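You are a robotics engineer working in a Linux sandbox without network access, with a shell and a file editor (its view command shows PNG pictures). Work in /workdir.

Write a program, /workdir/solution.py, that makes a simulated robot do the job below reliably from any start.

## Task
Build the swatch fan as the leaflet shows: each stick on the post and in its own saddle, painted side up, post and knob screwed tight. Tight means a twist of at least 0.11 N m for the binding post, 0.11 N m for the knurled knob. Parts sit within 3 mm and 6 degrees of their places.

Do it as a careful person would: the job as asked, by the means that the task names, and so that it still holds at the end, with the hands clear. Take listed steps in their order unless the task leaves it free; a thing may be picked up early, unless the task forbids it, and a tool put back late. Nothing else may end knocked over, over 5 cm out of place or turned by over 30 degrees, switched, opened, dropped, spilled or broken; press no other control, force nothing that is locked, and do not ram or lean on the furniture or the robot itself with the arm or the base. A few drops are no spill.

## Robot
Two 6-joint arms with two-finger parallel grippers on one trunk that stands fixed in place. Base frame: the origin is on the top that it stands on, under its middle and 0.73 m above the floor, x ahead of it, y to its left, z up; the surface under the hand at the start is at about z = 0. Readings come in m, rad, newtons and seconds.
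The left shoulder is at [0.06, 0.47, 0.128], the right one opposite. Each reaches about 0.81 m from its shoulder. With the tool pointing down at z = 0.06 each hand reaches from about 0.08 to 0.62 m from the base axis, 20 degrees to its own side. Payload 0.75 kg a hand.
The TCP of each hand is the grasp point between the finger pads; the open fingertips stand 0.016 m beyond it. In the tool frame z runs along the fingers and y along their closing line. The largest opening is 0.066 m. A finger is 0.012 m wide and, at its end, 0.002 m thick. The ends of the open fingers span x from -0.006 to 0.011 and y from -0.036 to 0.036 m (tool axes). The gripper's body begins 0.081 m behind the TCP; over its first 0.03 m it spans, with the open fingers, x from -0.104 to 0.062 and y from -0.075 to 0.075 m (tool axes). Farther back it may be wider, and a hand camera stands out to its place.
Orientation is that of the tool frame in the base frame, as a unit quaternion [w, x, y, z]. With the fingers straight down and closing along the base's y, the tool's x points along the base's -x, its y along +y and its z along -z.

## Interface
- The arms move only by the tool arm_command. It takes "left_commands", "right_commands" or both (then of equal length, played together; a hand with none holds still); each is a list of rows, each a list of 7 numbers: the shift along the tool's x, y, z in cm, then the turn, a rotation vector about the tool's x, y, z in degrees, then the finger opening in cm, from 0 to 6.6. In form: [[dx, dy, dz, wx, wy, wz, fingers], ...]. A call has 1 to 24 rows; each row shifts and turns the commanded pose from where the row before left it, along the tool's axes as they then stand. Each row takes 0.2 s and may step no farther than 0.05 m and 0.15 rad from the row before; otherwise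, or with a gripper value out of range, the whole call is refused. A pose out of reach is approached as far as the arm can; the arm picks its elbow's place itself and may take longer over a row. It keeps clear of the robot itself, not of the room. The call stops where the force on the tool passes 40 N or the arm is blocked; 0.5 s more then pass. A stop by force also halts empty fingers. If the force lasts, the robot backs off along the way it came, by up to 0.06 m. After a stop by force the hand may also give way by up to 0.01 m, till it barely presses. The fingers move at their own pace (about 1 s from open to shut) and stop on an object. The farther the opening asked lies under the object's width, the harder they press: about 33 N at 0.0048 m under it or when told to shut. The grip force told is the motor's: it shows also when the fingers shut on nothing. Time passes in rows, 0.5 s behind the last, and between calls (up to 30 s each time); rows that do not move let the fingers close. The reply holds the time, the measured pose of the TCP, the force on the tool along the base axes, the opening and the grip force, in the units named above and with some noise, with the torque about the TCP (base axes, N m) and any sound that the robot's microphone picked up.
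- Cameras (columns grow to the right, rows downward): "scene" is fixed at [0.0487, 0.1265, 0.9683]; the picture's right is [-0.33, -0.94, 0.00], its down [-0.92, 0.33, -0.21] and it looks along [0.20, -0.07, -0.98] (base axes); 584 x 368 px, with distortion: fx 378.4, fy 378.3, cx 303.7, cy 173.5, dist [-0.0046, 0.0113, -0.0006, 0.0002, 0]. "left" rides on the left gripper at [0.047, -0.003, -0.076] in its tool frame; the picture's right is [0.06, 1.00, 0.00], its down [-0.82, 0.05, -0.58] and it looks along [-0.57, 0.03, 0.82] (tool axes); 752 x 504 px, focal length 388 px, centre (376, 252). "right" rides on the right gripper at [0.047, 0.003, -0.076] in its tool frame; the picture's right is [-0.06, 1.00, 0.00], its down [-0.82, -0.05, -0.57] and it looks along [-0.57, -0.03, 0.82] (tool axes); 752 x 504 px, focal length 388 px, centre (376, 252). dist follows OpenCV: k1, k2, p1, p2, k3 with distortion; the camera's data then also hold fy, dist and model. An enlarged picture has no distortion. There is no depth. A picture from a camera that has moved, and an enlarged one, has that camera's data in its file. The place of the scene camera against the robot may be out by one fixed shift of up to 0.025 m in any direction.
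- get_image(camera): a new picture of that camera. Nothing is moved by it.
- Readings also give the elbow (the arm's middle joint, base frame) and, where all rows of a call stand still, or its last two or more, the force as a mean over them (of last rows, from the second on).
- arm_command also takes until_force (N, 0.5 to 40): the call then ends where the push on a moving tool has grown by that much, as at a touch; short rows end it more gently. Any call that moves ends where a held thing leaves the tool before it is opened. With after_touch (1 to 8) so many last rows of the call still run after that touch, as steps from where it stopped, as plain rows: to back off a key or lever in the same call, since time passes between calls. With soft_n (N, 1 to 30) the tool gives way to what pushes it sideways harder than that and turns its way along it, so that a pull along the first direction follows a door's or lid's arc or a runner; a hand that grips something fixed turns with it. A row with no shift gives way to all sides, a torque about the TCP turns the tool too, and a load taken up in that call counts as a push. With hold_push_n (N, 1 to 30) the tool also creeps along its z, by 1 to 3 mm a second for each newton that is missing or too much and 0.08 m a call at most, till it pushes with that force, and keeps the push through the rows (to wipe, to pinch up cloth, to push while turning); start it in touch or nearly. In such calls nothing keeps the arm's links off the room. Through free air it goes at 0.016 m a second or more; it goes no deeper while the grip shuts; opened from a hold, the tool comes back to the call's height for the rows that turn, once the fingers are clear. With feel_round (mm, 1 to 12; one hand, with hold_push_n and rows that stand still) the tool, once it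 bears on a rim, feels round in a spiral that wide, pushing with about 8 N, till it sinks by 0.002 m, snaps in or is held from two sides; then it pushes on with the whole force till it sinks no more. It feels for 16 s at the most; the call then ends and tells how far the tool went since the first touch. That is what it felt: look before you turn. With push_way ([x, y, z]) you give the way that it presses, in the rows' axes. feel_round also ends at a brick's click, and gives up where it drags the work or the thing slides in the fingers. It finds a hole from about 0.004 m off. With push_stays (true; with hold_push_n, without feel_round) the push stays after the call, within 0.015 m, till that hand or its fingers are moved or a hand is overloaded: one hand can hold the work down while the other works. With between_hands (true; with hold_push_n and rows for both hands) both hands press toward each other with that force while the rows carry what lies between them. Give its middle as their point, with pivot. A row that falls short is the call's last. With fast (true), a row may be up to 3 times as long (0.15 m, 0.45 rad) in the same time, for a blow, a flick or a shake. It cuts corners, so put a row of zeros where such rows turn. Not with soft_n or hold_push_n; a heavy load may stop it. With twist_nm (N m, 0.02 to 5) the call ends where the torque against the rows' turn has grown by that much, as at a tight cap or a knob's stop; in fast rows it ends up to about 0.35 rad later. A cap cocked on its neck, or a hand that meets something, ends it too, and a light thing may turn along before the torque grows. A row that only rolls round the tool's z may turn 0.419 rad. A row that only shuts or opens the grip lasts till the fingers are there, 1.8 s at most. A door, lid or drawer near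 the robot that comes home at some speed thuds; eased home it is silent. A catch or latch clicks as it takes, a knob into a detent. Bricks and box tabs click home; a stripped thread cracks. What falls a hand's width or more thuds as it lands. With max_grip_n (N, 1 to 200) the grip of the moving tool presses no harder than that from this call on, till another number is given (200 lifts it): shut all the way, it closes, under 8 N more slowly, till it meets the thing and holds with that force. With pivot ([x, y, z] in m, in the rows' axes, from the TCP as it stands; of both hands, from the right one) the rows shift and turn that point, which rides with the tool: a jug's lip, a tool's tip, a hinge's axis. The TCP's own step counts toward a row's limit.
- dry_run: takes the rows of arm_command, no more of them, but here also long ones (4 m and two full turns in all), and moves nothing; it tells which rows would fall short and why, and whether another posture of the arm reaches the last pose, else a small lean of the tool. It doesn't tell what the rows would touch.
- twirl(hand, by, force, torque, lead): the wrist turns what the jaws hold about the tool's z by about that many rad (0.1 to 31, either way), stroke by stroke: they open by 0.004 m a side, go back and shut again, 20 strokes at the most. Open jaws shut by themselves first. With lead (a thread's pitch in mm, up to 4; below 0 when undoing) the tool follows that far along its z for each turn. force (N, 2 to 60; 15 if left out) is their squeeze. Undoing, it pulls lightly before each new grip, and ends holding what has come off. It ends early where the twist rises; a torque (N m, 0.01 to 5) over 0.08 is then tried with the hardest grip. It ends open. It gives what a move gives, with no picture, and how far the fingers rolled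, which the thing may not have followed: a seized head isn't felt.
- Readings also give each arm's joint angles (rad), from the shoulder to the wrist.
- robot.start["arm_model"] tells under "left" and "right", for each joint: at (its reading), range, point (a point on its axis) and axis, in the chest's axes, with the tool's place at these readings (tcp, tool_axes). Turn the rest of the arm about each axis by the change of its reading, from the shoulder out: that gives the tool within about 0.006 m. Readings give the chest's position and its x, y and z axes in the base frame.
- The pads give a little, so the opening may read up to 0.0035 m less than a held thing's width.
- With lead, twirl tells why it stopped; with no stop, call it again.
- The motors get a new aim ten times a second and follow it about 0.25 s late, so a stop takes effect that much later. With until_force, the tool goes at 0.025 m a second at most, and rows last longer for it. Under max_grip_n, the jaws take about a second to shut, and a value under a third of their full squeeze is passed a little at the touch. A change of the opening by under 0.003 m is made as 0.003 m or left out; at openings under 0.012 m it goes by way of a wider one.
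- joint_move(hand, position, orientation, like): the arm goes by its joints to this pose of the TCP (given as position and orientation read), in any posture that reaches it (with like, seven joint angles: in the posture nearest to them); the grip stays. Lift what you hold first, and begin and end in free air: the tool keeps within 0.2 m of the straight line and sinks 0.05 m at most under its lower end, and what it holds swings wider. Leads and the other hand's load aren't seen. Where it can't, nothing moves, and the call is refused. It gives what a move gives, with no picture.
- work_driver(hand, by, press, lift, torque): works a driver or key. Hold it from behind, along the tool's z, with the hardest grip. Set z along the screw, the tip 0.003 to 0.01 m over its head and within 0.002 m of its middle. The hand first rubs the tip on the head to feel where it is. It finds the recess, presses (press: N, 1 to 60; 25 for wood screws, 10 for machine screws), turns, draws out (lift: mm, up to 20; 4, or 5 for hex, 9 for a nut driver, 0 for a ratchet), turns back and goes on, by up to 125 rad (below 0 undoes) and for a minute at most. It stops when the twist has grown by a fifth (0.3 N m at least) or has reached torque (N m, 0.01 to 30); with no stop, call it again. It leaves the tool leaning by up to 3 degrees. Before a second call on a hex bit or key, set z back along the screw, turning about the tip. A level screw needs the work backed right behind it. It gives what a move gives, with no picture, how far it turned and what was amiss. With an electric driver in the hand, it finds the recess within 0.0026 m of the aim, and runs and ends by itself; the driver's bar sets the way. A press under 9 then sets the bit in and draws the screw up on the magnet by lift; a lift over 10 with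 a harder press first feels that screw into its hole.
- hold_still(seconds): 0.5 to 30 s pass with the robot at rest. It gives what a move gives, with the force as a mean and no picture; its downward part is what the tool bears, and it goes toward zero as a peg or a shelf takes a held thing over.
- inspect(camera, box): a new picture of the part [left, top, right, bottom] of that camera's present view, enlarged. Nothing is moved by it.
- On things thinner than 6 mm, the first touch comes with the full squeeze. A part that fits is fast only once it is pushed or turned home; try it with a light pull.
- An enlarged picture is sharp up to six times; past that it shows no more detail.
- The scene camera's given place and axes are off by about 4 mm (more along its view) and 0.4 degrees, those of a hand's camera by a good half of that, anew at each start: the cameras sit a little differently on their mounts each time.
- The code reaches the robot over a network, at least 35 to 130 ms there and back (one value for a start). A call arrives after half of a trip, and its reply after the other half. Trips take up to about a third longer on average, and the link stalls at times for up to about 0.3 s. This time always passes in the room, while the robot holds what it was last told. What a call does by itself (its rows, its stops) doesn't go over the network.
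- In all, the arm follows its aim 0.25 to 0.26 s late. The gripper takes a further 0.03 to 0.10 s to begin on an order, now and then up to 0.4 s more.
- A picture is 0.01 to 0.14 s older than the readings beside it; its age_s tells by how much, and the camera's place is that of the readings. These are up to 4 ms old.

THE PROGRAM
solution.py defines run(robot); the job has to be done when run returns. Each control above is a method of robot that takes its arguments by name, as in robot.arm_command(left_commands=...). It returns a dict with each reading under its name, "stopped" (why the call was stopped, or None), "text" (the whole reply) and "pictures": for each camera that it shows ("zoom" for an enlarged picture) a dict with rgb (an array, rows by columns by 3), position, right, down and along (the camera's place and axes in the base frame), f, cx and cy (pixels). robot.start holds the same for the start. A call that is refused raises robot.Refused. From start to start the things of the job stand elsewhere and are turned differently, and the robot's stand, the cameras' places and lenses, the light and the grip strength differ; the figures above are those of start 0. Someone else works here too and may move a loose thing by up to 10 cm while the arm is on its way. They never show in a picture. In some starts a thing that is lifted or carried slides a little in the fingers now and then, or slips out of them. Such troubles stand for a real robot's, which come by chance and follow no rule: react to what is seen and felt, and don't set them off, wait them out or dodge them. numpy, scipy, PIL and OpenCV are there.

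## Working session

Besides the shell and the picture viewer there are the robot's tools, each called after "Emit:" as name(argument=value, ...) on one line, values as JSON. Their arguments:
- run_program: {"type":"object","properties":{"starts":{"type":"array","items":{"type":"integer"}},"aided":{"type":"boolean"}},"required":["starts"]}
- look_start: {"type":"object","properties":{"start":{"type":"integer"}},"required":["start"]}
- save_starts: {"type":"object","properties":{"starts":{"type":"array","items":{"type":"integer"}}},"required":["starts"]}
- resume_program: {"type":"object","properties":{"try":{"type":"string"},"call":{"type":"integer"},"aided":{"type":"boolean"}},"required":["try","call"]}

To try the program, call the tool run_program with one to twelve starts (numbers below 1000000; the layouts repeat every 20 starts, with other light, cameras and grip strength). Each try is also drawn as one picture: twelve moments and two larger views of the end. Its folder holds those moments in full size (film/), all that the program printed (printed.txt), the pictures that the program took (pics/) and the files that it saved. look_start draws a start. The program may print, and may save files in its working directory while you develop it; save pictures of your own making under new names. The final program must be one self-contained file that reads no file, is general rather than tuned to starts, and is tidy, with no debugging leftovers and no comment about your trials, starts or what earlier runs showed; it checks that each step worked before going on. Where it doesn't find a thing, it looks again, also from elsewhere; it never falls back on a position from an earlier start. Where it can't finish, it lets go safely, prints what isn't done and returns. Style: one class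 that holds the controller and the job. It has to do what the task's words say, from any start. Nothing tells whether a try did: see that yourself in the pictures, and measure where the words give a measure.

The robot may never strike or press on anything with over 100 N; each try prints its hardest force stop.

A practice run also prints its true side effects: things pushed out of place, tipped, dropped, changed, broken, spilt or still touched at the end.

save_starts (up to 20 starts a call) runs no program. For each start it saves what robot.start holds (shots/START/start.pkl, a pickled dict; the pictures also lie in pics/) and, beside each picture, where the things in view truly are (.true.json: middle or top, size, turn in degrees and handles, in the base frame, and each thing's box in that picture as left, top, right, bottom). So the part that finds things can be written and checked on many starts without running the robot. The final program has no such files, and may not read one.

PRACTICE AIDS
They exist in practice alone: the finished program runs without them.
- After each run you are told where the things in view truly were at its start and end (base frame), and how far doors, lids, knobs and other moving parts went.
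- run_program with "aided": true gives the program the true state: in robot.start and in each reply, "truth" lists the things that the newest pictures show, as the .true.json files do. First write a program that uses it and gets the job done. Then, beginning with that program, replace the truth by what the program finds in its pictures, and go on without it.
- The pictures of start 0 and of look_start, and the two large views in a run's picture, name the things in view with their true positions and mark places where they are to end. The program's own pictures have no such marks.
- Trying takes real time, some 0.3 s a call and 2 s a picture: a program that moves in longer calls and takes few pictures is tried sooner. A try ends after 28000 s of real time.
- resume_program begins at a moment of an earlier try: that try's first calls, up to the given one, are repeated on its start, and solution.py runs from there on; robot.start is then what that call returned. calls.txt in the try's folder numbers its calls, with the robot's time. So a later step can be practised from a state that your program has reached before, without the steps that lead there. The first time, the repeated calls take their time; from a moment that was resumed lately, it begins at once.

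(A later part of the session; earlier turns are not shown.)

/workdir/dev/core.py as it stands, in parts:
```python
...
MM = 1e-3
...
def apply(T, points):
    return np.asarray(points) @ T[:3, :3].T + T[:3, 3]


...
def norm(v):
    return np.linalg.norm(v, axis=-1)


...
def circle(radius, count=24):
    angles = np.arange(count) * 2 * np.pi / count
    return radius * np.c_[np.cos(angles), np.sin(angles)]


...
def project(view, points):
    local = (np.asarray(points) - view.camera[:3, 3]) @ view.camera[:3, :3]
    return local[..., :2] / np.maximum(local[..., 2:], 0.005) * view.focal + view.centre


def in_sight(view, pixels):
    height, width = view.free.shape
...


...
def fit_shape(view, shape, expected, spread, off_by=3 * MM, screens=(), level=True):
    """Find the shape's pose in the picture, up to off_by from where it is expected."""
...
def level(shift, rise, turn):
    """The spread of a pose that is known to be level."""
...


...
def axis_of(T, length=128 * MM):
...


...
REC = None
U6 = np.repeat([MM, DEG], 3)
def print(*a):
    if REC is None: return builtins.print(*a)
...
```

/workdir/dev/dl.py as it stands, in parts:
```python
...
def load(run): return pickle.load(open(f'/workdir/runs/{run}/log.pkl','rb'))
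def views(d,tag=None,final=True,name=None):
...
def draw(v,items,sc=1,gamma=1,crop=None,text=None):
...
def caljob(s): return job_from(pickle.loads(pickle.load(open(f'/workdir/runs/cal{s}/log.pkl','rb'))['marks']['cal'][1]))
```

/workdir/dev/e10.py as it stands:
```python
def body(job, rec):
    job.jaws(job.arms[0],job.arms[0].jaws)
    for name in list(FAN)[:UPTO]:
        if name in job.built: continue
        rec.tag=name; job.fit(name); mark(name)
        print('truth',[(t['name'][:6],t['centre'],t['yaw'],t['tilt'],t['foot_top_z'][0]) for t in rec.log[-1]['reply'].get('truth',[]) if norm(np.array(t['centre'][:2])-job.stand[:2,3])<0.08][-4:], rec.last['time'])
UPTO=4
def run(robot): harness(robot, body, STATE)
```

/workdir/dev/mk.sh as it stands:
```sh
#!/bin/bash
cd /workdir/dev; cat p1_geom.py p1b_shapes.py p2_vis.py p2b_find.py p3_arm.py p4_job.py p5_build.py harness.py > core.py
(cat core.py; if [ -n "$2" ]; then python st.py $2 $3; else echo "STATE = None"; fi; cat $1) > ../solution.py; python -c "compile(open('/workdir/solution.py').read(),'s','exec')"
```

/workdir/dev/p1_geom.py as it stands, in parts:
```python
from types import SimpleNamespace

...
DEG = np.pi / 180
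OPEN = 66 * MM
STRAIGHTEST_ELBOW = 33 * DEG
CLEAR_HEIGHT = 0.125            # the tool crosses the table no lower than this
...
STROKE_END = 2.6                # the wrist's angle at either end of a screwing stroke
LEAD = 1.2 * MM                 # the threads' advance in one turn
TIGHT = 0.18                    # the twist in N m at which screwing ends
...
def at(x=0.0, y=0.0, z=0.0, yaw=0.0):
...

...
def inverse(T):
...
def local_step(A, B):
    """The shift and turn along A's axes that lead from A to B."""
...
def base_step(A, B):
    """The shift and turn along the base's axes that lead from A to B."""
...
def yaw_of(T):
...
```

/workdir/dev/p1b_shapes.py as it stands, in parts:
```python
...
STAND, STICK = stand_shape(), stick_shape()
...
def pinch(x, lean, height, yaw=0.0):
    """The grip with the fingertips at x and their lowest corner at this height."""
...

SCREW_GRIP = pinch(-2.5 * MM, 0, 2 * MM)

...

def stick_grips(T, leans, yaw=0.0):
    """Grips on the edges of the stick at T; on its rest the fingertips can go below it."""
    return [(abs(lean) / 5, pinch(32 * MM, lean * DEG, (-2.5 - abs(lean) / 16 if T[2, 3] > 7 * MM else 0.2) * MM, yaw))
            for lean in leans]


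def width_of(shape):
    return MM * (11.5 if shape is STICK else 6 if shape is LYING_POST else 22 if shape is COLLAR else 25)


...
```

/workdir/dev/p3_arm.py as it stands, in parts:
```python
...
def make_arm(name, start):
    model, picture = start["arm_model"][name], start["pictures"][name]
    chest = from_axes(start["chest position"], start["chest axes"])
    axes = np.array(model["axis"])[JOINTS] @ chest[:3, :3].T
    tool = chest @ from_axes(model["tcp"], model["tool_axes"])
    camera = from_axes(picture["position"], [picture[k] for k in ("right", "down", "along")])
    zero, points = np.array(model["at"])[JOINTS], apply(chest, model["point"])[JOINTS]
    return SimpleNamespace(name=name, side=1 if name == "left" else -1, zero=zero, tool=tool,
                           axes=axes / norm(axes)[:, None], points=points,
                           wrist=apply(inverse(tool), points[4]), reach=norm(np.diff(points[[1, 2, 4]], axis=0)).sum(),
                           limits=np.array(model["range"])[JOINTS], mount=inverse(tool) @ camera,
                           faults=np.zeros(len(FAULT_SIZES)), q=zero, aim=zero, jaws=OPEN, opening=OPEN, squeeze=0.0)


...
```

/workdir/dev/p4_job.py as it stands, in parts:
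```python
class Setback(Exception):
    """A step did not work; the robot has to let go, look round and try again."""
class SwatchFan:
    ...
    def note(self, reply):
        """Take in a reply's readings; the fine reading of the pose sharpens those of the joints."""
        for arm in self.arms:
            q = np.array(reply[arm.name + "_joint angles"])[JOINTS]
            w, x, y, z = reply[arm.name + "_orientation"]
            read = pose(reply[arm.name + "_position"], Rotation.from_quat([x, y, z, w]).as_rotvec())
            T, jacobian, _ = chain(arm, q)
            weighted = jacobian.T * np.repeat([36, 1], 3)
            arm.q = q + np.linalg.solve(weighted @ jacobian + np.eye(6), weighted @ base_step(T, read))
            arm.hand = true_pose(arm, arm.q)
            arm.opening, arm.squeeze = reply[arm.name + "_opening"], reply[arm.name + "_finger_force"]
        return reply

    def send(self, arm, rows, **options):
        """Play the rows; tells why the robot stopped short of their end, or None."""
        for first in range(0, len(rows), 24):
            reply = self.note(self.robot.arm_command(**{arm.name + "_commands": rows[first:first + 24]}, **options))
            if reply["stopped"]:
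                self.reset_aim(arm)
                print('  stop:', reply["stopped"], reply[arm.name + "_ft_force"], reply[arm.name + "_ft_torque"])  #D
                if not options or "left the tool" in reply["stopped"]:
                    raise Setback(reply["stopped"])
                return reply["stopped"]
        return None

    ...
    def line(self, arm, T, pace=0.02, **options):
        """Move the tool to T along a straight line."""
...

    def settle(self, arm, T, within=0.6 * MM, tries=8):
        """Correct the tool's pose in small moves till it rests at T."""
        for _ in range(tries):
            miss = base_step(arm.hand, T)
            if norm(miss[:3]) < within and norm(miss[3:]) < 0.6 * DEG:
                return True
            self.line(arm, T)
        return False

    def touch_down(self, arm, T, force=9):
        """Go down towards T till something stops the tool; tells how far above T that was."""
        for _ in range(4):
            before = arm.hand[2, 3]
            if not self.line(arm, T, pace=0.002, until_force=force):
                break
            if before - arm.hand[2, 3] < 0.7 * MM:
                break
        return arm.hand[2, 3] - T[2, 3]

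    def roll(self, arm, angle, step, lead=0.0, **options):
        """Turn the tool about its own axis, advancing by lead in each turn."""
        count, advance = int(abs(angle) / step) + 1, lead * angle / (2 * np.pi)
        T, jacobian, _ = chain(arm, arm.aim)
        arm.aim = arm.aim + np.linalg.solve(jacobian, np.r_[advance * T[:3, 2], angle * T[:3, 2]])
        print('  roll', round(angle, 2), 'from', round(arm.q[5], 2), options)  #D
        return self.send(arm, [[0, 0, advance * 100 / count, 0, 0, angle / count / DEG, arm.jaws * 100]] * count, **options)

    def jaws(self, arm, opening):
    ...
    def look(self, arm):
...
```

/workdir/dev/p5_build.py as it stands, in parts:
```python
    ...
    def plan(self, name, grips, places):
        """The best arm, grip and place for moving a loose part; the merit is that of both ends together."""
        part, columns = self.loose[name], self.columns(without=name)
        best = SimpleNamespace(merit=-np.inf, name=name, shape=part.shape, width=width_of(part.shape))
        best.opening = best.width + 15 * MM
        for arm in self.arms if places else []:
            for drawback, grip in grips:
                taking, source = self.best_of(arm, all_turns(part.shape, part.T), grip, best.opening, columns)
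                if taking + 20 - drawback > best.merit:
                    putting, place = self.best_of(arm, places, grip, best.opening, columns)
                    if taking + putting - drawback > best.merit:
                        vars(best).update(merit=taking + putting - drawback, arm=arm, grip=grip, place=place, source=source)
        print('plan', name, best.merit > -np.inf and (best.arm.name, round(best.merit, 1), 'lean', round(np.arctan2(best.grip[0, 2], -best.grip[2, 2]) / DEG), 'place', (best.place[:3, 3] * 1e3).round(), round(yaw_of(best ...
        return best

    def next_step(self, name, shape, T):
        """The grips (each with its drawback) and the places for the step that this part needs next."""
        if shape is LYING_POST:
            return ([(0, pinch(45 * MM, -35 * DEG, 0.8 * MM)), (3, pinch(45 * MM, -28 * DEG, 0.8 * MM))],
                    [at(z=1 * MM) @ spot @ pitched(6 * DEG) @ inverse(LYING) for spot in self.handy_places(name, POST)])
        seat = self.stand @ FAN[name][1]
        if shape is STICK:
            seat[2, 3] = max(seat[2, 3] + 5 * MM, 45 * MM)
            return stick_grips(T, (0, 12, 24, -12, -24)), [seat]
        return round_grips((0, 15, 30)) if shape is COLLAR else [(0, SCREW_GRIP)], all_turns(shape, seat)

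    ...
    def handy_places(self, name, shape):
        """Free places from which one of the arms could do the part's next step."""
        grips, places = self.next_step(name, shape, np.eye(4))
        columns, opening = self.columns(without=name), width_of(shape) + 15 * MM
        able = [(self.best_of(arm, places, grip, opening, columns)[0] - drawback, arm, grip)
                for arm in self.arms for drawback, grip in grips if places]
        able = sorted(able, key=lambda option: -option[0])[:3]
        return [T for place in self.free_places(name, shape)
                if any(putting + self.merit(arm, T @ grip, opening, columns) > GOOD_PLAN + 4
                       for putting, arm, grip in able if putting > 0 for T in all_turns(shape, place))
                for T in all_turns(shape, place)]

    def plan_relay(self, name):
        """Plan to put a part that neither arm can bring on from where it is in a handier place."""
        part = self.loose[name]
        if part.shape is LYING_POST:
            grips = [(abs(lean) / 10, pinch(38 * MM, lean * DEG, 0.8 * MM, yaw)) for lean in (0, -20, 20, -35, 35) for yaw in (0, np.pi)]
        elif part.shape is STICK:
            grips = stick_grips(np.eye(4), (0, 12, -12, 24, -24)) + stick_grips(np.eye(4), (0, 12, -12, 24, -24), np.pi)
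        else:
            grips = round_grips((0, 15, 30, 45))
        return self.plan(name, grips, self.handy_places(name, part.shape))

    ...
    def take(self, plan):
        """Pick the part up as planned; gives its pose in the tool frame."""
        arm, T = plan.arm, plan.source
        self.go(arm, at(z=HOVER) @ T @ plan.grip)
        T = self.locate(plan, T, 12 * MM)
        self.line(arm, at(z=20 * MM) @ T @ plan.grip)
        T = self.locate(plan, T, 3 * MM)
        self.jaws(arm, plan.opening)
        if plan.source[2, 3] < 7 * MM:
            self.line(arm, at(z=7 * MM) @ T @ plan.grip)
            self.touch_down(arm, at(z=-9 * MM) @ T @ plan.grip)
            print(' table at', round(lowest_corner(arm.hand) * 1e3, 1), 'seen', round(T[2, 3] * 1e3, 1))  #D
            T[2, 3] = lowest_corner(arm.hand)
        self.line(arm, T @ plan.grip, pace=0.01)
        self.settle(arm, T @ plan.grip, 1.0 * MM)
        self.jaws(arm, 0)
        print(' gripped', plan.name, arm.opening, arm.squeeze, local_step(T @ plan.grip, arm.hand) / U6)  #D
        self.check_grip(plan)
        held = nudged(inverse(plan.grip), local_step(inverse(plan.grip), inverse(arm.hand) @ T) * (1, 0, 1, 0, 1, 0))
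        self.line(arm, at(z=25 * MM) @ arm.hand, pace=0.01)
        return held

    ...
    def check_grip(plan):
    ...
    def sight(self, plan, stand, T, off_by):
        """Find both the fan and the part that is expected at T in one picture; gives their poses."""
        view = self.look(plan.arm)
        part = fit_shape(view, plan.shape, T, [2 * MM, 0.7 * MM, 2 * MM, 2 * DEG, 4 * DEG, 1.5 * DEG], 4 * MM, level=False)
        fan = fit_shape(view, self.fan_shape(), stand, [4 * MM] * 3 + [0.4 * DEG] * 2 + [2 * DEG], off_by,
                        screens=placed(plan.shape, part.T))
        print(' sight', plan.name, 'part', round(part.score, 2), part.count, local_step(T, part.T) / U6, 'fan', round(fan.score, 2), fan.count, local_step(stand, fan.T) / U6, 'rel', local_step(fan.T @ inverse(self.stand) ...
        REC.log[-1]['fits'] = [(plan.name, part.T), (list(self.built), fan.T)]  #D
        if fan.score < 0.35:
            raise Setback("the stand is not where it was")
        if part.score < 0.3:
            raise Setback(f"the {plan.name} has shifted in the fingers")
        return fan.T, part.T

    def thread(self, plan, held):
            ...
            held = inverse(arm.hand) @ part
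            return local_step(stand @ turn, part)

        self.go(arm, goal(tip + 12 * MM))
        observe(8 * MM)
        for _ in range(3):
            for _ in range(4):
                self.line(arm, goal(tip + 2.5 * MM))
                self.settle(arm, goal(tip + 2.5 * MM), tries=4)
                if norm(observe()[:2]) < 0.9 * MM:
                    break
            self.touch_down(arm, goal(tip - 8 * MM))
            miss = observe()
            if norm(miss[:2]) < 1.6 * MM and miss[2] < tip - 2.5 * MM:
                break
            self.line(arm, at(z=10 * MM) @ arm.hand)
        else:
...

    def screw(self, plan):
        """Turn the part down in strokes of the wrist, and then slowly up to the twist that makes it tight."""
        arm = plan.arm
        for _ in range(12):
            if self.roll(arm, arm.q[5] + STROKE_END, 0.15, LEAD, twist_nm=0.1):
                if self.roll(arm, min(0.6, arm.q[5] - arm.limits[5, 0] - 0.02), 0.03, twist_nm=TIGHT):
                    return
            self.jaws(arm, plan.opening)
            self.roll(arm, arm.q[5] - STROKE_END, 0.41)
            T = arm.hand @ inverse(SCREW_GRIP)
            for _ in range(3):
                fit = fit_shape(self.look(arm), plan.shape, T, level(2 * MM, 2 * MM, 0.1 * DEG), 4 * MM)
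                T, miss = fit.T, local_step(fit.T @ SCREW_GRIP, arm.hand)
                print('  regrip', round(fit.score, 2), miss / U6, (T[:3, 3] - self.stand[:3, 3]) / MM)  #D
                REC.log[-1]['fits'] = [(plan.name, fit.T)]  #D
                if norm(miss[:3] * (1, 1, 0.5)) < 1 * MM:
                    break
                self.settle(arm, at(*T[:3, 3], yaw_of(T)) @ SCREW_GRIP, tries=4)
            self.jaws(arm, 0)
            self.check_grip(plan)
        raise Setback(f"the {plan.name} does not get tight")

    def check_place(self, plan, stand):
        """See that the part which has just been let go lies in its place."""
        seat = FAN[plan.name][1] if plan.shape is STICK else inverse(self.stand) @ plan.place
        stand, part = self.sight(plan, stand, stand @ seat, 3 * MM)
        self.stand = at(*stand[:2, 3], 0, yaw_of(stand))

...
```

```bash
cd /workdir/dev && cut -c1-260 ../runs/023_start0/out.txt | head -70; python sf.py 023_start0 3 0.66 red
```

```text
[1] plan post ('left', np.float64(38.9), 'lean', 0, 'place', array([248.,  68.,  12.]), -39, 'from', 0)
[4]  locate post 0.64 230 [-2.5  -1.26  2.99  0.    0.   -0.41] [0.45 0.13 1.05] z 3.0
[6]  locate post 0.57 281 [ 0.06 -0.07 -0.41 -0.    0.   -0.16] [0.49 0.14 0.77] z 2.6
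[10]   stop: stopped in row 9 (left hand): the force on the tool changed by as much as was asked; the commanded pose now lies on the row's line, as far along as the tool got [-0.6, 3.6, -0.4] [-0.14, -0.01, -0.02]
[12]   stop: stopped in row 6 (left hand): the force on the tool changed by as much as was asked; the commanded pose now lies on the row's line, as far along as the tool got [-0.9, 2.7, -0.2] [-0.08, -0.07, 0.06]
[12]  table at 2.7 seen 2.6
[16]  gripped post 0.0239 32.7 [-0.28 -0.01 -0.1  -0.04 -0.04  0.05]
[21]  sight post part 0.59 259 [ 0.13 -0.01 -0.21 -0.09  0.11 -0.05] fan 0.62 997 [0.36 0.68 1.35 0.01 0.06 0.03] rel [-0.28 -0.55 -0.09 -0.11 -0.21] z 30.7
[25]  sight post part 0.58 258 [-0.05 -0.02 -0.01 -0.05  0.17 -0.06] fan 0.6 1097 [ 0.05  0.11 -0.25  0.01  0.05  0.04] rel [-0.35 -0.38 -0.05  0.17 -0.1 ] z 23.0
[27]   stop: stopped in row 11 (left hand): the force on the tool changed by as much as was asked; the commanded pose now lies on the row's line, as far along as the tool got [3.0, -7.4, 2.2] [0.11, 0.11, -0.01]
[29]   stop: stopped in row 6 (left hand): the force on the tool changed by as much as was asked; the commanded pose now lies on the row's line, as far along as the tool got [0.3, -1.5, 1.3] [0.02, 0.02, 0.05]
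[30]  sight post part 0.61 257 [ 0.13 -0.03 -0.02 -0.11 -0.42 -0.07] fan 0.55 1225 [ 0.36  0.51 -0.01  0.02  0.02 -0.36] rel [-0.65  0.12  0.01 -0.33  0.24] z 15.7
[30]   roll 3.08 from 0.48 {'twist_nm': 0.1}
[32]   roll -5.19 from -2.59 {}
[34]   regrip 0.47 [-0.97  0.11 -0.61  0.01  0.   -0.  ] [ 0.57 -2.2  16.97]
[39]   regrip 0.51 [ 0.61  0.12  0.03 -0.79  0.43  0.14] [ 0.71 -2.43 17.23]
[40]   roll 5.17 from 2.57 {'twist_nm': 0.1}
[43]   roll -5.19 from -2.59 {}
[45]   regrip 0.59 [ 1.51 -0.26 -0.32  0.01  0.    0.  ] [ 0.19 -1.77 16.16]
[50]   regrip 0.57 [ 0.55  0.84  0.11 -0.19  0.   -0.06] [ 0.5  -1.91 15.86]
[55]   regrip 0.57 [ 1.23  0.27 -0.41 -0.07  0.14 -0.04] [ 0.24 -1.92 15.72]
[60]   roll 5.18 from 2.58 {'twist_nm': 0.1}
[63]   roll -5.2 from -2.6 {}
[65]   regrip 0.55 [ 0.4  -1.84 -0.41  0.    0.   -0.  ] [-0.29 -1.55 14.99]
[70]   regrip 0.57 [ 1.61  0.91  0.39 -0.03  0.06 -0.04] [-0.07 -1.23 14.76]
[75]   regrip 0.58 [ 2.28 -0.25  0.08  0.18  0.37  0.13] [-0.12 -1.35 14.79]
[80]   roll 5.18 from 2.58 {'twist_nm': 0.1}
[83]   roll -5.19 from -2.59 {}
[85]   regrip 0.57 [ 0.79 -0.71 -0.22 -0.01  0.   -0.  ] [-0.51 -0.93 13.98]
[90]   regrip 0.59 [2.27 0.34 0.96 0.29 0.42 0.04] [-0.44 -1.16 14.19]
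[95]   regrip 0.57 [ 0.94  1.04  0.57  0.   -0.05 -0.12] [-0.57 -0.82 14.31]
[100]   roll 5.19 from 2.59 {'twist_nm': 0.1}
[102]   stop: stopped in row 6 (left hand): the torque grew by the amount asked; the commanded pose is now the measured one [1.8, -2.8, 1.4] [0.07, 0.15, -0.24]
[102]   roll 0.6 from 1.91 {'twist_nm': 0.18}
[104]   stop: stopped in row 8 (left hand): the torque grew by the amount asked; the commanded pose is now the measured one [1.5, -1.7, 1.6] [0.07, 0.1, -0.16]
[108]  sight post part 0.5 265 [-1.45 -1.04 -1.11 -0.26 -0.14 -0.01] fan 0.65 1372 [-2.13 -0.2  -0.15  0.02 -0.   -1.23] rel [ 0.04  0.49 -0.28 -0.16  1.22] z 11.0
[108] truth [('bindin', [0.244, 0.067, 0.046], -3.0, 0, 0.012), ('fan st', [0.274, 0.066, 0.032], -92.0, 0, 0.0)] 313.3
[108] plan red ('left', np.float64(28.3), 'lean', 24, 'place', array([246.,  69.,  45.]), 76, 'from', -73)
[112]  locate red 0.73 205 [-1.87  2.71 -2.74 -0.    0.    0.22] [2.05 0.21 1.44] z 12.1
[112]   colour 0.03 red 0.03
[114]  locate red 0.7 371 [-0.42 -0.35  0.38 -0.   -0.01  0.03] [0.43 0.13 0.69] z 12.5
[114]   colour 0.07 red 0.07
[118]  gripped red 0.0099 33.0 [ 0.1   0.51  0.42  0.1  -0.11 -0.07]
[123]  sight red part 0.61 378 [ 0.63  0.01 -0.39  0.04 -0.43  0.05] fan 0.63 721 [ 0.36 -1.96  0.75 -0.05  0.07 -0.01] rel [ 2.84  0.69 -0.32 -0.45  0.36] z 91.7
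[128]  sight red part 0.61 376 [ 0.18 -0.02 -0.21  0.11 -0.06  0.03] fan 0.62 786 [-0.24 -0.12 -0.62 -0.08  0.09 -0.08] rel [ 0.03 -0.   -0.   -0.17  0.04] z 82.7
[130]   stop: stopped in row 10 (left hand): the force on the tool changed by as much as was asked; the commanded pose now lies on the row's line, as far along as the tool got [-1.7, 7.8, -1.8] [-0.14, -0.06, 0.05]
[132]  sight red part 0.6 374 [ 0.06 -0.01  0.13  0.07  0.32  0.03] fan 0.6 841 [-0.14 -0.14  0.37 -0.03  0.05  0.06] rel [ 0.58  0.03  0.14  0.17 -0.08] z 72.7
[134]   stop: stopped in row 14 (left hand): the force on the tool changed by as much as was asked; the commanded pose now lies on the row's line, as far along as the tool got [1.3, -4.7, 1.7] [0.1, -0.03, 0.02]
[136]   stop: stopped in row 5 (left hand): the force on the tool changed by as much as was asked; the commanded pose now lies on the row's line, as far along as the tool got [0.3, -2.5, 0.8] [0.07, 0.02, -0.03]
[137]  sight red part 0.17 365 [ 0.37  0.41  0.15 -0.04 -1.67  3.01] fan 0.58 829 [ 0.2   0.05  0.25 -0.06  0.03  0.02] rel [-1.62  0.22 -0.56 -0.8   2.81] z 56.1
[137] Traceback (most recent call last):
  File "solution.py", line 1312, in harness
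    try: body(job, rec)
         ~~~~^^^^^^^^^^
  File "solution.py", line 1331, in body
    rec.tag=name; job.fit(name); mark(name)
                  ~~~~~~~^^^^^^
  File "solution.py", line 1257, in fit
    stand = self.thread(plan, self.take(plan))
  File "solution.py", line 1209, in thread
    miss = observe()
  File "solution.py", line 1186, in observe
    stand, part = self.sight(plan, stand, arm.hand @ held, off_by)
                  ~~~~~~~~~~^^^^^^^^^^^^^^^^^^^^^^^^^^^^^^^^^^^^^^
  File "solution.py", line 1171, in sight
    raise Setback(f"the {plan.name} has shifted in the fingers")
<run_path>.Setback: the red has shifted in the fingers
```

View /workdir/tmp/m.png

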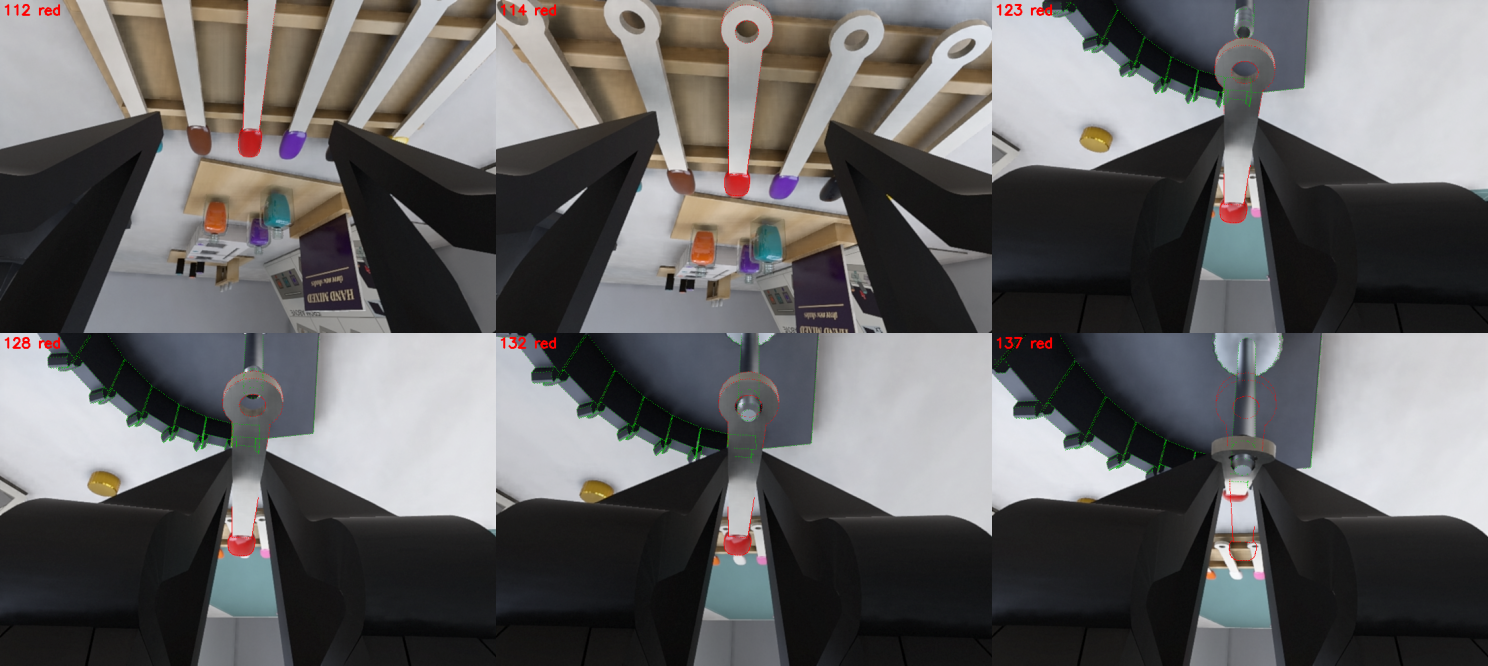

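```bash
cd /workdir/dev && cat > t25.py <<'E'
from dl import *
d=load('023_start0'); v=[v for v in views(d) if v.n==114][0]; T=v.e['fits'][0][1]
im=cv2.resize(v.rgb,None,fx=2,fy=2,interpolation=cv2.INTER_CUBIC)
for r in range(-10,130,10):
    u=(project(v,apply(T,(r*MM,0.009,0)))*2+1).astype(int); cv2.circle(im,tuple(u),2,(255,0,0),-1); cv2.putText(im,str(r),(u[0]-32,u[1]+4),0,.45,(0,0,255),1)
a=im[:640]
import glob
d=load('017_start9'); vs=views(d); j=caljob(9); T=j.loose['red'].T
best=sorted(vs,key=lambda v:-in_sight(v,project(v,axis_of(T))).mean()+norm(v.camera[:3,3]-T[:3,3]))
ims=[draw(v,[(STICK,T)],3,1,(500,330)) for v in best[:3]]
cv2.imwrite('/workdir/tmp/m.png',np.vstack([a[:,:1500],np.hstack(ims)])[...,::-1])
print([t for t in load('023_start0')['log'][-1]['reply']['truth'] if 'rest' in t['name']])
E
python t25.py
```

```text
[]
```

View /workdir/tmp/m.png

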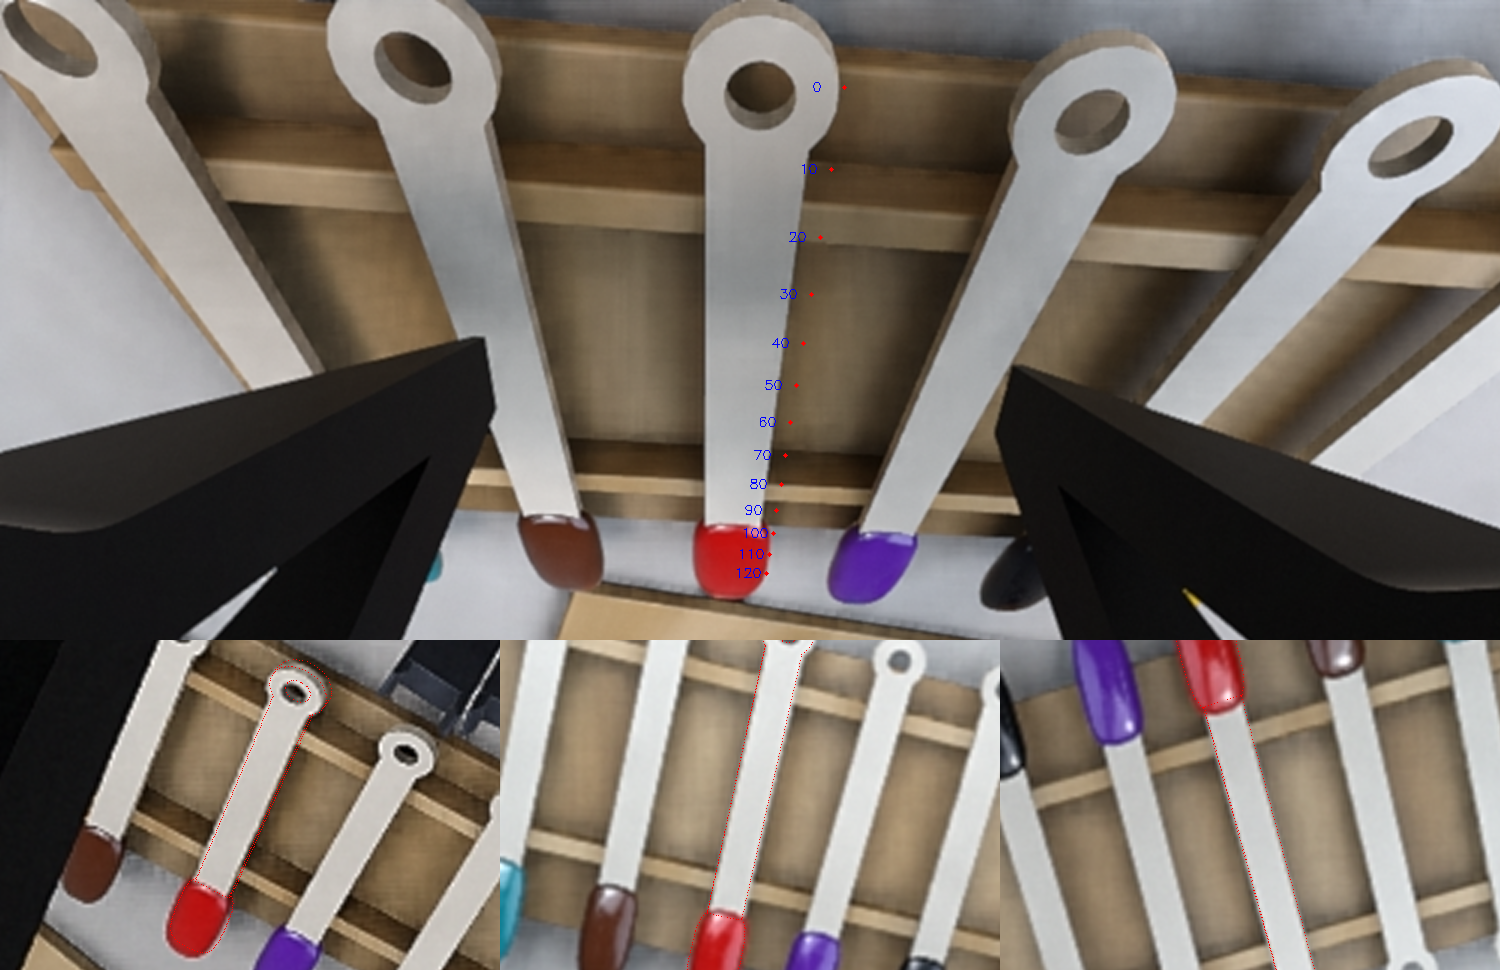

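```bash
cd /workdir/dev && python - <<'E'
s=open('p1b_shapes.py').read()
a=s.index('def stick_grips'); b=s.index('def width_of')
s=s[:a]+'''def stick_grips(T):
    """Grips across the ring of the stick at T; on its rest the fingertips can go below it."""
    return [(abs(lean) / 5 + yaw, pinch(0, lean * DEG, (-3.5 - abs(lean) / 24 if T[2, 3] > 7 * MM else 0.2) * MM, yaw))
            for yaw in (0, np.pi) for lean in (0, 12, -12, 24, -24)]


'''+s[b:]
s=s.replace("(11.5 if shape is STICK","(16.8 if shape is STICK").replace("SCREW_GRIP = pinch(-2.5 * MM, 0, 2 * MM)","SCREW_GRIP = pinch(-2 * MM, 0, 2 * MM)")
open('p1b_shapes.py','w').write(s)
s=open('p5_build.py').read()
s=s.replace("stick_grips(T, (0, 12, 24, -12, -24))","stick_grips(T)").replace("stick_grips(np.eye(4), (0, 12, -12, 24, -24)) + stick_grips(np.eye(4), (0, 12, -12, 24, -24), np.pi)","stick_grips(np.eye(4))")
s=s.replace("* (1, 0, 1, 0, 1, 0))","* (1, 0, 1, 0, 1, plan.shape is STICK))").replace("2 * DEG, 4 * DEG, 1.5 * DEG]","2 * DEG, 4 * DEG, 3 * DEG]")
s=s.replace("best.opening = best.width + 15 * MM","best.opening = best.width + JAW_ROOM").replace("width_of(shape) + 15 * MM","width_of(shape) + JAW_ROOM")
a=s.index('    def screw('); b=s.index('    def check_place')
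s=s[:a]+'''    def regrip(self, plan):
        """Open, turn the wrist back and centre the fingers on the part that is being screwed."""
        arm = plan.arm
        self.jaws(arm, plan.opening)
        self.roll(arm, arm.q[5] - STROKE_END, 0.41)
        T = arm.hand @ inverse(SCREW_GRIP)
        for _ in range(3):
            fit = fit_shape(self.look(arm), plan.shape, T, level(2 * MM, 2 * MM, 0.1 * DEG), 4 * MM)
            T, miss = fit.T, local_step(fit.T @ SCREW_GRIP, arm.hand)
            print('  regrip', round(fit.score, 2), miss / U6, (T[:3, 3] - self.stand[:3, 3]) / MM)  #D
            REC.log[-1]['fits'] = [(plan.name, fit.T)]  #D
            if fit.score < 0.35:
                raise Setback(f"the {plan.name} is not on its thread")
            if norm(miss[:3] * (1, 1, 0.5)) < 1.2 * MM:
                break
            self.settle(arm, at(*T[:3, 3], yaw_of(T)) @ SCREW_GRIP)

    def twists(self, arm, steps):
        """Turn on in small steps, giving the torque that the wrist exerts after each."""
        for _ in range(steps):
            self.roll(arm, 0.05, 0.1)
            print('   twist', arm.twist)  #D
            yield arm.twist

    def screw(self, plan):
        """Turn the part down in strokes of the wrist, and from its seat on in small steps till it is tight."""
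        arm = plan.arm
        for _ in range(12):
            seated = self.roll(arm, arm.q[5] + STROKE_END, 0.15, LEAD, twist_nm=0.08)
            self.regrip(plan)
            friction = np.median(list(self.twists(arm, 5))) if seated else None
            self.jaws(arm, 0)
            self.check_grip(plan)
            if seated and any(min(pair) > friction + TIGHT for pair in pairwise(self.twists(arm, 16))):
                return
        raise Setback(f"the {plan.name} does not get tight")

'''+s[b:]
open('p5_build.py','w').write(s)
s=open('p4_job.py').read()
s=s.replace('''            arm.opening, arm.squeeze = reply[arm.name + "_opening"], reply[arm.name + "_finger_force"]
''','''            arm.opening, arm.twist = reply[arm.name + "_opening"], reply[arm.name + "_ft_torque"][2]
''')
a=s.index('    def settle('); b=s.index('    def touch_down')
s=s[:a]+'''    def settle(self, arm, T, within=0.6 * MM):
        """Correct the tool's pose in small moves till it rests at T, asking a little less each time."""
        for tolerance in within * (1 + np.arange(10) / 8):
            miss = base_step(arm.hand, T)
            if norm(miss * (1, 1, 0.6, 0.05, 0.05, 0.05)) < tolerance:
                return
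            self.line(arm, T)

'''+s[b:]
s=s.replace("        print('  roll', round(angle, 2), 'from', round(arm.q[5], 2), options)  #D\n","        if options: print('  roll', round(angle, 2), 'from', round(arm.q[5], 2))  #D\n")
s=s.replace('''print('  stop:', reply["stopped"], ''','''print('  stop:', reply["stopped"][:75], ''')
open('p4_job.py','w').write(s)
s=open('p5_build.py').read()
s=s.replace(", tries=4)",")").replace("arm.opening, arm.squeeze, ","arm.opening, ")
open('p5_build.py','w').write(s)
s=open('p3_arm.py').read()
s=s.replace("squeeze=0.0","twist=0.0")
open('p3_arm.py','w').write(s)
s=open('p1_geom.py').read()
s=s.replace("from types import","from itertools import pairwise\nfrom types import").replace("STRAIGHTEST_ELBOW =","JAW_ROOM = 14 * MM              # the fingers open this much wider than a part\nSTRAIGHTEST_ELBOW =")
open('p1_geom.py','w').write(s)
E
sed -i 's/^UPTO=.*/UPTO=5/' e10.py; ./mk.sh e10.py 023_start0 post; cat ../runs/023_start0/printed.txt | head -3; python -V
```

```text
Traceback (most recent call last):
  File "solution.py", line 1312, in harness
    try: body(job, rec)
Python 3.13.15call 206
```

Emit:
resume_program(try="023_start0", call=206, aided=true)

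```text
start 0: the program ran to its end; ended at 556 s after 221 calls; force stops 0; side effects: none; picture: runs/024_start0/film.png
truly, at the start (base frame, m): swatch stick middle [0.25, -0.166, 0.018], turned -74.0 degrees; swatch stick middle [0.35, 0.322, 0.018], turned 83.0 degrees; swatch stick middle [0.352, -0.139, 0.018], turned -74.0 degrees; swatch stick middle [0.245, 0.333, 0.018], turned 83.0 degrees; swatch stick middle [0.181, -0.184, 0.018], turned -76.0 degrees; swatch stick middle [0.384, 0.319, 0.018], turned 84.0 degrees; swatch stick middle [0.282, -0.157, 0.018], turned -76.0 degrees; swatch stick middle [0.279, 0.329, 0.018], turned 84.0 degrees; swatch stick middle [0.216, -0.175, 0.018], turned -75.0 degrees; swatch stick middle [0.417, 0.316, 0.018], turned 85.0 degrees; swatch stick middle [0.313, 0.326, 0.018], turned 85.0 degrees; swatch stick middle [0.317, -0.148, 0.018], turned -75.0 degrees; spacer collar middle [0.435, 0.037, 0.005], turned -106.0 degrees; binding post middle [0.14, 0.286, 0.009], turned 63.0 degrees; knurled knob middle [0.415, 0.192, 0.007], turned 21.0 degrees; fan stand middle [0.275, 0.065, 0.032], turned -90.0 degrees
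truly, at the end (base frame, m): swatch stick middle [0.259, 0.125, 0.027], turned 75.0 degrees; swatch stick middle [0.272, 0.119, 0.03], turned 61.0 degrees; swatch stick middle [0.284, 0.111, 0.033], turned 48.0 degrees; swatch stick middle [0.294, 0.1, 0.036], turned 34.0 degrees; swatch stick middle [0.181, -0.184, 0.018], turned -76.0 degrees; swatch stick middle [0.384, 0.319, 0.018], turned 84.0 degrees; swatch stick middle [0.282, -0.157, 0.018], turned -76.0 degrees; swatch stick middle [0.279, 0.329, 0.018], turned 84.0 degrees; swatch stick middle [0.216, -0.175, 0.018], turned -75.0 degrees; swatch stick middle [0.417, 0.316, 0.018], turned 85.0 degrees; swatch stick middle [0.313, 0.326, 0.018], turned 85.0 degrees; swatch stick middle [0.317, -0.148, 0.018], turned -75.0 degrees; spacer collar middle [0.435, 0.037, 0.005], turned -106.0 degrees; binding post middle [0.244, 0.067, 0.046], turned -3.0 degrees; knurled knob middle [0.415, 0.192, 0.007], turned 21.0 degrees; fan stand middle [0.274, 0.066, 0.032], turned -92.0 degrees
calls 221 cpu 9
```

```bash
cd /workdir/dev && cut -c1-250 ../runs/024_start0/out.txt | head -70; python sf.py 024_start0 4 0.5 red
```

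```text
[1] plan red ('left', np.float64(30.0), 'lean', 12, 'place', array([246.,  69.,  45.]), 76, 'from', -73)
[5]  locate red 0.71 249 [-2.14  2.42 -2.31 -0.   -0.    0.19] [0.54 0.17 0.96] z 12.5
[5]   colour 0.04 red 0.04
[7]  locate red 0.72 312 [ 0.48 -0.06  0.57 -0.   -0.01  0.07] [0.59 0.15 0.78] z 13.1
[7]   colour 0.05 red 0.05
[12]  gripped red 0.0148 [ 0.13  0.19  0.79 -0.03 -0.08 -0.15]
[17]  sight red part 0.55 329 [ 0.76  0.06 -0.1  -0.17 -0.47  0.07] fan 0.61 791 [ 0.24 -1.5   0.63 -0.02  0.13 -0.  ] rel [ 3.05  1.1  -0.37 -0.56  0.14] z 92.8
[21]  sight red part 0.56 325 [ 0.13  0.01 -0.19 -0.03 -0.07 -0.05] fan 0.6 779 [-0.    0.05  0.04 -0.03  0.05  0.05] rel [ 0.62  0.25  0.1  -0.25 -0.15] z 82.3
[23]  sight red part 0.56 326 [ 0.08 -0.03 -0.06 -0.05 -0.09  0.07] fan 0.59 776 [-0.03  0.02  0.01 -0.02  0.06  0.06] rel [ 0.72  0.03 -0.26 -0.06  0.04] z 73.9
[25]  sight red part 0.59 325 [-0.22 -0.01  0.28  0.14  0.15  0.  ] fan 0.57 573 [ 0.08 -0.14  0.2  -0.05 -0.05 -0.22] rel [0.87 0.62 0.22 0.07 0.39] z 31.8
[27]   stop: stopped in row 3 (left hand): the force on the tool changed by as much as w [-0.1, 0.4, 0.4] [-0.04, 0.06, -0.07]
[29]   stop: stopped in row 3 (left hand): the force on the tool changed by as much as w [-1.8, 4.1, -1.0] [-0.12, 0.0, 0.0]
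[30]  sight red part 0.57 327 [-0.26 -0.03  0.31  0.16 -0.05  0.09] fan 0.61 569 [ 0.28  0.01  0.13 -0.07 -0.03  0.13] rel [ 0.72  0.33  0.17 -0.41  0.07] z 30.9
[34]  sight red part 0.64 284 [ 0.06  0.42 -0.69 -0.14 -0.23 -0.07] fan 0.63 1105 [-0.12  0.09 -0.25 -0.    0.   -0.12] rel [-0.    0.29 -0.14 -0.24  0.05] z 23.6
[34] truth [('swatch', [0.259, 0.125, 0.027], 75.0, 0, 0.024), ('bindin', [0.244, 0.067, 0.046], -3.0, 0, 0.012), ('fan st', [0.274, 0.066, 0.032], -92.0, 0, 0.0)] 355.1
[34] plan orange ('left', np.float64(30.9), 'lean', 0, 'place', array([247.,  67.,  45.]), 62, 'from', 84)
[38]  locate orange 0.68 245 [ 0.02  0.45  0.27 -0.   -0.    0.1 ] [0.47 0.17 1.07] z 15.3
[38]   colour 0.26 orange 0.26
[40]  locate orange 0.7 302 [-0.15 -0.32  0.36 -0.   -0.01  0.02] [0.43 0.16 0.88] z 15.7
[40]   colour 0.25 orange 0.25
[44]  gripped orange 0.0148 [ 0.15  0.63  0.24 -0.09  0.08  0.53]
[49]  sight orange part 0.45 327 [ 0.26 -0.04 -0.18 -0.1  -0.95 -0.66] fan 0.63 869 [-0.6   0.62  0.93  0.01  0.08  0.22] rel [-0.65 -0.53 -0.18 -0.86 -0.72] z 91.7
[54]  sight orange part 0.45 327 [ 0.14  0.05 -0.2  -0.06 -0.   -0.08] fan 0.61 879 [-0.04  0.37  0.02  0.06  0.06 -0.  ] rel [-0.31 -0.62 -0.31  0.05 -0.07] z 83.0
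[56]  sight orange part 0.46 326 [ 0.04 -0.01  0.03 -0.1  -0.05 -0.03] fan 0.61 935 [ 0.23 -0.26  0.03  0.    0.06  0.05] rel [ 0.28  0.08 -0.19 -0.18 -0.1 ] z 73.5
[58]   stop: stopped in row 6 (left hand): the force on the tool changed by as much as w [-3.1, 5.7, -1.9] [-0.16, 0.01, 0.03]
[60]   stop: stopped in row 7 (left hand): the force on the tool changed by as much as w [-3.0, 7.5, -0.8] [-0.13, -0.03, 0.02]
[61]  sight orange part 0.46 324 [ 0.02  0.03 -0.03 -0.09 -0.98 -0.04] fan 0.6 942 [ 0.09 -0.21  0.31 -0.03  0.01 -0.04] rel [ 1.56  1.21 -0.19 -1.35 -0.11] z 69.5
[63]   stop: stopped in row 6 (left hand): the force on the tool changed by as much as w [-3.2, 7.3, -0.7] [-0.12, -0.06, -0.01]
[64]  sight orange part 0.45 324 [ 0.03 -0.   -0.16 -0.   -0.11  0.  ] fan 0.61 926 [-0.04 -0.01 -0.12 -0.02 -0.   -0.02] rel [ 1.6   1.16 -0.18 -1.47 -0.08] z 69.5
[66]  sight orange part 0.58 323 [-0.07 -0.03  0.14  0.16  0.32  0.1 ] fan 0.62 759 [-0.02  0.12  0.2  -0.08  0.02 -0.07] rel [ 0.36 -0.17 -0.    0.12 -0.09] z 31.6
[70]  sight orange part 0.62 285 [-0.33 -0.06 -0.45  0.18 -0.26 -0.15] fan 0.62 1453 [ 0.05  0.12 -0.03  0.    0.01 -0.03] rel [-0.46 -0.06  0.18 -0.26 -0.13] z 26.7
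[70] truth [('swatch', [0.259, 0.125, 0.027], 75.0, 0, 0.024), ('swatch', [0.273, 0.119, 0.03], 61.0, 0, 0.027), ('bindin', [0.244, 0.067, 0.046], -3.0, 0, 0.012), ('fan st', [0.274, 0.066, 0.032], -92.0, 0, 0.0)] 395.6
[70] plan yellow ('right', np.float64(30.2), 'lean', 12, 'place', array([246.,  68.,  45.]), 48, 'from', -73)
[75]  locate yellow 0.69 250 [-0.75 -1.84 -1.14 -0.   -0.    0.14] [0.6  0.16 1.1 ] z 13.4
[75]   colour 0.04 yellow 0.04
[77]  locate yellow 0.7 304 [ 0.16  0.08  0.08 -0.   -0.01  0.05] [0.64 0.15 0.97] z 13.5
[77]   colour 0.04 yellow 0.04
[89]  gripped yellow 0.0148 [ 1.37 -1.59  0.5   0.03 -0.   -0.19]
[94]  sight yellow part 0.63 320 [ 0.5  -0.1  -0.11 -0.03 -0.51  1.24] fan 0.62 1038 [ 0.71  0.71  0.   -0.06 -0.03 -0.07] rel [-3.42  4.95  0.13 -0.31  1.92] z 91.3
[106]  sight yellow part 0.64 321 [ 0.2  -0.04 -0.24 -0.19 -0.04  0.03] fan 0.63 1021 [ 0.   -0.41 -0.44 -0.05  0.02  0.04] rel [-1.92  3.64 -0.3   0.07  0.63] z 81.9
[118]  sight yellow part 0.65 317 [ 0.09 -0.01 -0.1  -0.04 -0.03  0.03] fan 0.62 1021 [-0.02  0.1   0.25 -0.01 -0.   -0.05] rel [-3.06  3.12 -0.18  0.25  0.5 ] z 81.0
[130]  sight yellow part 0.64 318 [ 0.02 -0.02 -0.06 -0.1   0.03  0.04] fan 0.63 1014 [ 0.01  0.27 -0.09  0.04  0.    0.03] rel [-3.21  3.25 -0.08  0.46  0.29] z 81.5
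[142]  sight yellow part 0.64 318 [ 0.08 -0.01 -0.1  -0.16  0.05  0.01] fan 0.62 1017 [-0.2  -0.2  -0.04 -0.02 -0.    0.01] rel [-1.57  3.2  -0.2   0.11  0.33] z 82.0
[144]   stop: stopped in row 7 (right hand): the force on the tool changed by as much as  [-0.9, -4.1, 0.5] [0.19, 0.02, 0.03]
[146]   stop: stopped in row 6 (right hand): the force on the tool changed by as much as  [-1.3, -3.8, -1.0] [0.15, 0.07, -0.02]
[147]  sight yellow part 0.65 315 [-0.   -0.    0.02 -0.13 -0.13  0.01] fan 0.63 1027 [-0.16  0.04  0.02  0.02  0.01  0.02] rel [-1.48  2.6  -0.38 -0.15  0.42] z 78.6
[152]  sight yellow part 0.66 315 [-0.06  0.01  0.06 -0.04  0.04  0.  ] fan 0.62 1000 [ 0.25  0.15 -0.34 -0.01 -0.05 -0.06] rel [ 0.19 -0.17 -0.    0.15 -0.06] z 82.3
[154]   stop: stopped in row 7 (right hand): the force on the tool changed by as much as  [-1.7, -3.8, -0.8] [0.15, -0.01, 0.03]
[156]   stop: stopped in row 9 (right hand): the force on the tool changed by as much as  [-0.7, -3.2, -1.6] [0.16, 0.01, -0.01]
[158]   stop: stopped in row 7 (right hand): the force on the tool changed by as much as  [-0.2, 0.2, -1.4] [0.11, 0.0, 0.01]
[160]  sight yellow part 0.62 318 [-0.05 -0.01  0.2   0.06  0.06  0.04] fan 0.61 1050 [-0.13 -0.33  0.36 -0.02  0.02  0.07] rel [ 1.31 -0.44 -0.04 -0.13 -0.01] z 72.6
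[163]  sight yellow part 0.63 317 [-0.15  0.02  0.05 -0.04 -0.01 -0.01] fan 0.62 768 [-0.15  0.19  0.2   0.04 -0.03 -0.11] rel [ 0.86 -0.71 -0.16 -0.18 -0.48] z 34.9
[167]  sight yellow part 0.65 289 [ 0.09 -0.16 -0.49  0.07 -0.43  0.4 ] fan 0.63 1904 [-0.05 -0.02  0.07 -0.05  0.03  0.06] rel [ 0.1  -0.18  0.08 -0.49  0.34] z 29.6
[167] truth [('swatch', [0.272, 0.119, 0.03], 61.0, 0, 0.027), ('swatch', [0.284, 0.111, 0.033], 48.0, 0, 0.03), ('bindin', [0.244, 0.067, 0.046], -3.0, 0, 0.012), ('fan st', [0.274, 0.066, 0.032], -92.0, 0, 0.0)] 494.9
[167] plan green ('left', np.float64(30.5), 'lean', 0, 'place', array([247.,  69.,  45.]), 34, 'from', 85)
[172]  locate green 0.69 248 [-0.58  0.57  0.47  0.   -0.   -0.26] [0.47 0.17 1.1 ] z 15.6
[172]   colour 0.19 green 0.19
[174]  locate green 0.69 302 [-0.34 -0.89  0.28  0.   -0.    0.06] [0.45 0.16 0.91] z 15.9
[174]   colour 0.18 green 0.18
[178]  gripped green 0.0148 [-0.16  0.04 -1.34  0.21  0.09  0.24]
[183]  sight green part 0.52 318 [ 0.05 -0.03  0.05 -0.08 -0.96 -0.07] fan 0.62 1036 [-0.36  0.1   0.95  0.03 -0.01  0.05] rel [-2.72  2.47 -0.26 -0.82 -0.47] z 94.5
[194]  sight green part 0.49 320 [ 0.03  0.01  0.15 -0.06  0.2  -0.  ] fan 0.62 1056 [-0.16  0.43 -0.3   0.05  0.01  0.07] rel [-0.88  0.23 -0.11  0.29 -0.17] z 84.1
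[199]  sight green part 0.56 321 [-0.03  0.01 -0.03 -0.03 -0.06 -0.01] fan 0.63 1058 [-0.05 -0.39  0.01  0.01 -0.01 -0.  ] rel [ 0.07  0.29 -0.18 -0.07 -0.14] z 83.7
[201]   stop: stopped in row 7 (left hand): the force on the tool changed by as much as w [2.0, -3.9, 1.9] [0.08, 0.07, 0.02]
[203]   stop: stopped in row 7 (left hand): the force on the tool changed by as much as w [-3.8, 9.0, -0.6] [-0.09, 0.01, -0.01]
[204]  sight green part 0.54 321 [ 0.   -0.    0.02 -0.05 -0.04 -0.01] fan 0.63 1058 [-0.31  0.79 -0.12  0.07  0.02  0.  ] rel [ 0.48  2.09  0.29 -0.1  -0.05] z 78.9
[209]  sight green part 0.55 321 [-0.03 -0.02  0.05  0.01  0.02  0.02] fan 0.63 1064 [ 0.58 -0.57  0.14 -0.02 -0.01  0.04] rel [ 0.15  0.37 -0.01 -0.07 -0.08] z 81.6
[211]   stop: stopped in row 12 (left hand): the force on the tool changed by as much as  [-2.5, 7.1, -1.6] [-0.11, -0.04, -0.01]
[213]  sight green part 0.54 323 [ 0.05  0.    0.21 -0.08  0.13 -0.02] fan 0.62 1089 [-0.2  -0.18  0.3  -0.06  0.02 -0.01] rel [ 0.67  0.88  0.1  -0.04 -0.07] z 71.0
[215]   stop: stopped in row 5 (left hand): the force on the tool changed by as much as w [-1.7, 6.0, -3.0] [-0.15, -0.04, 0.04]
```

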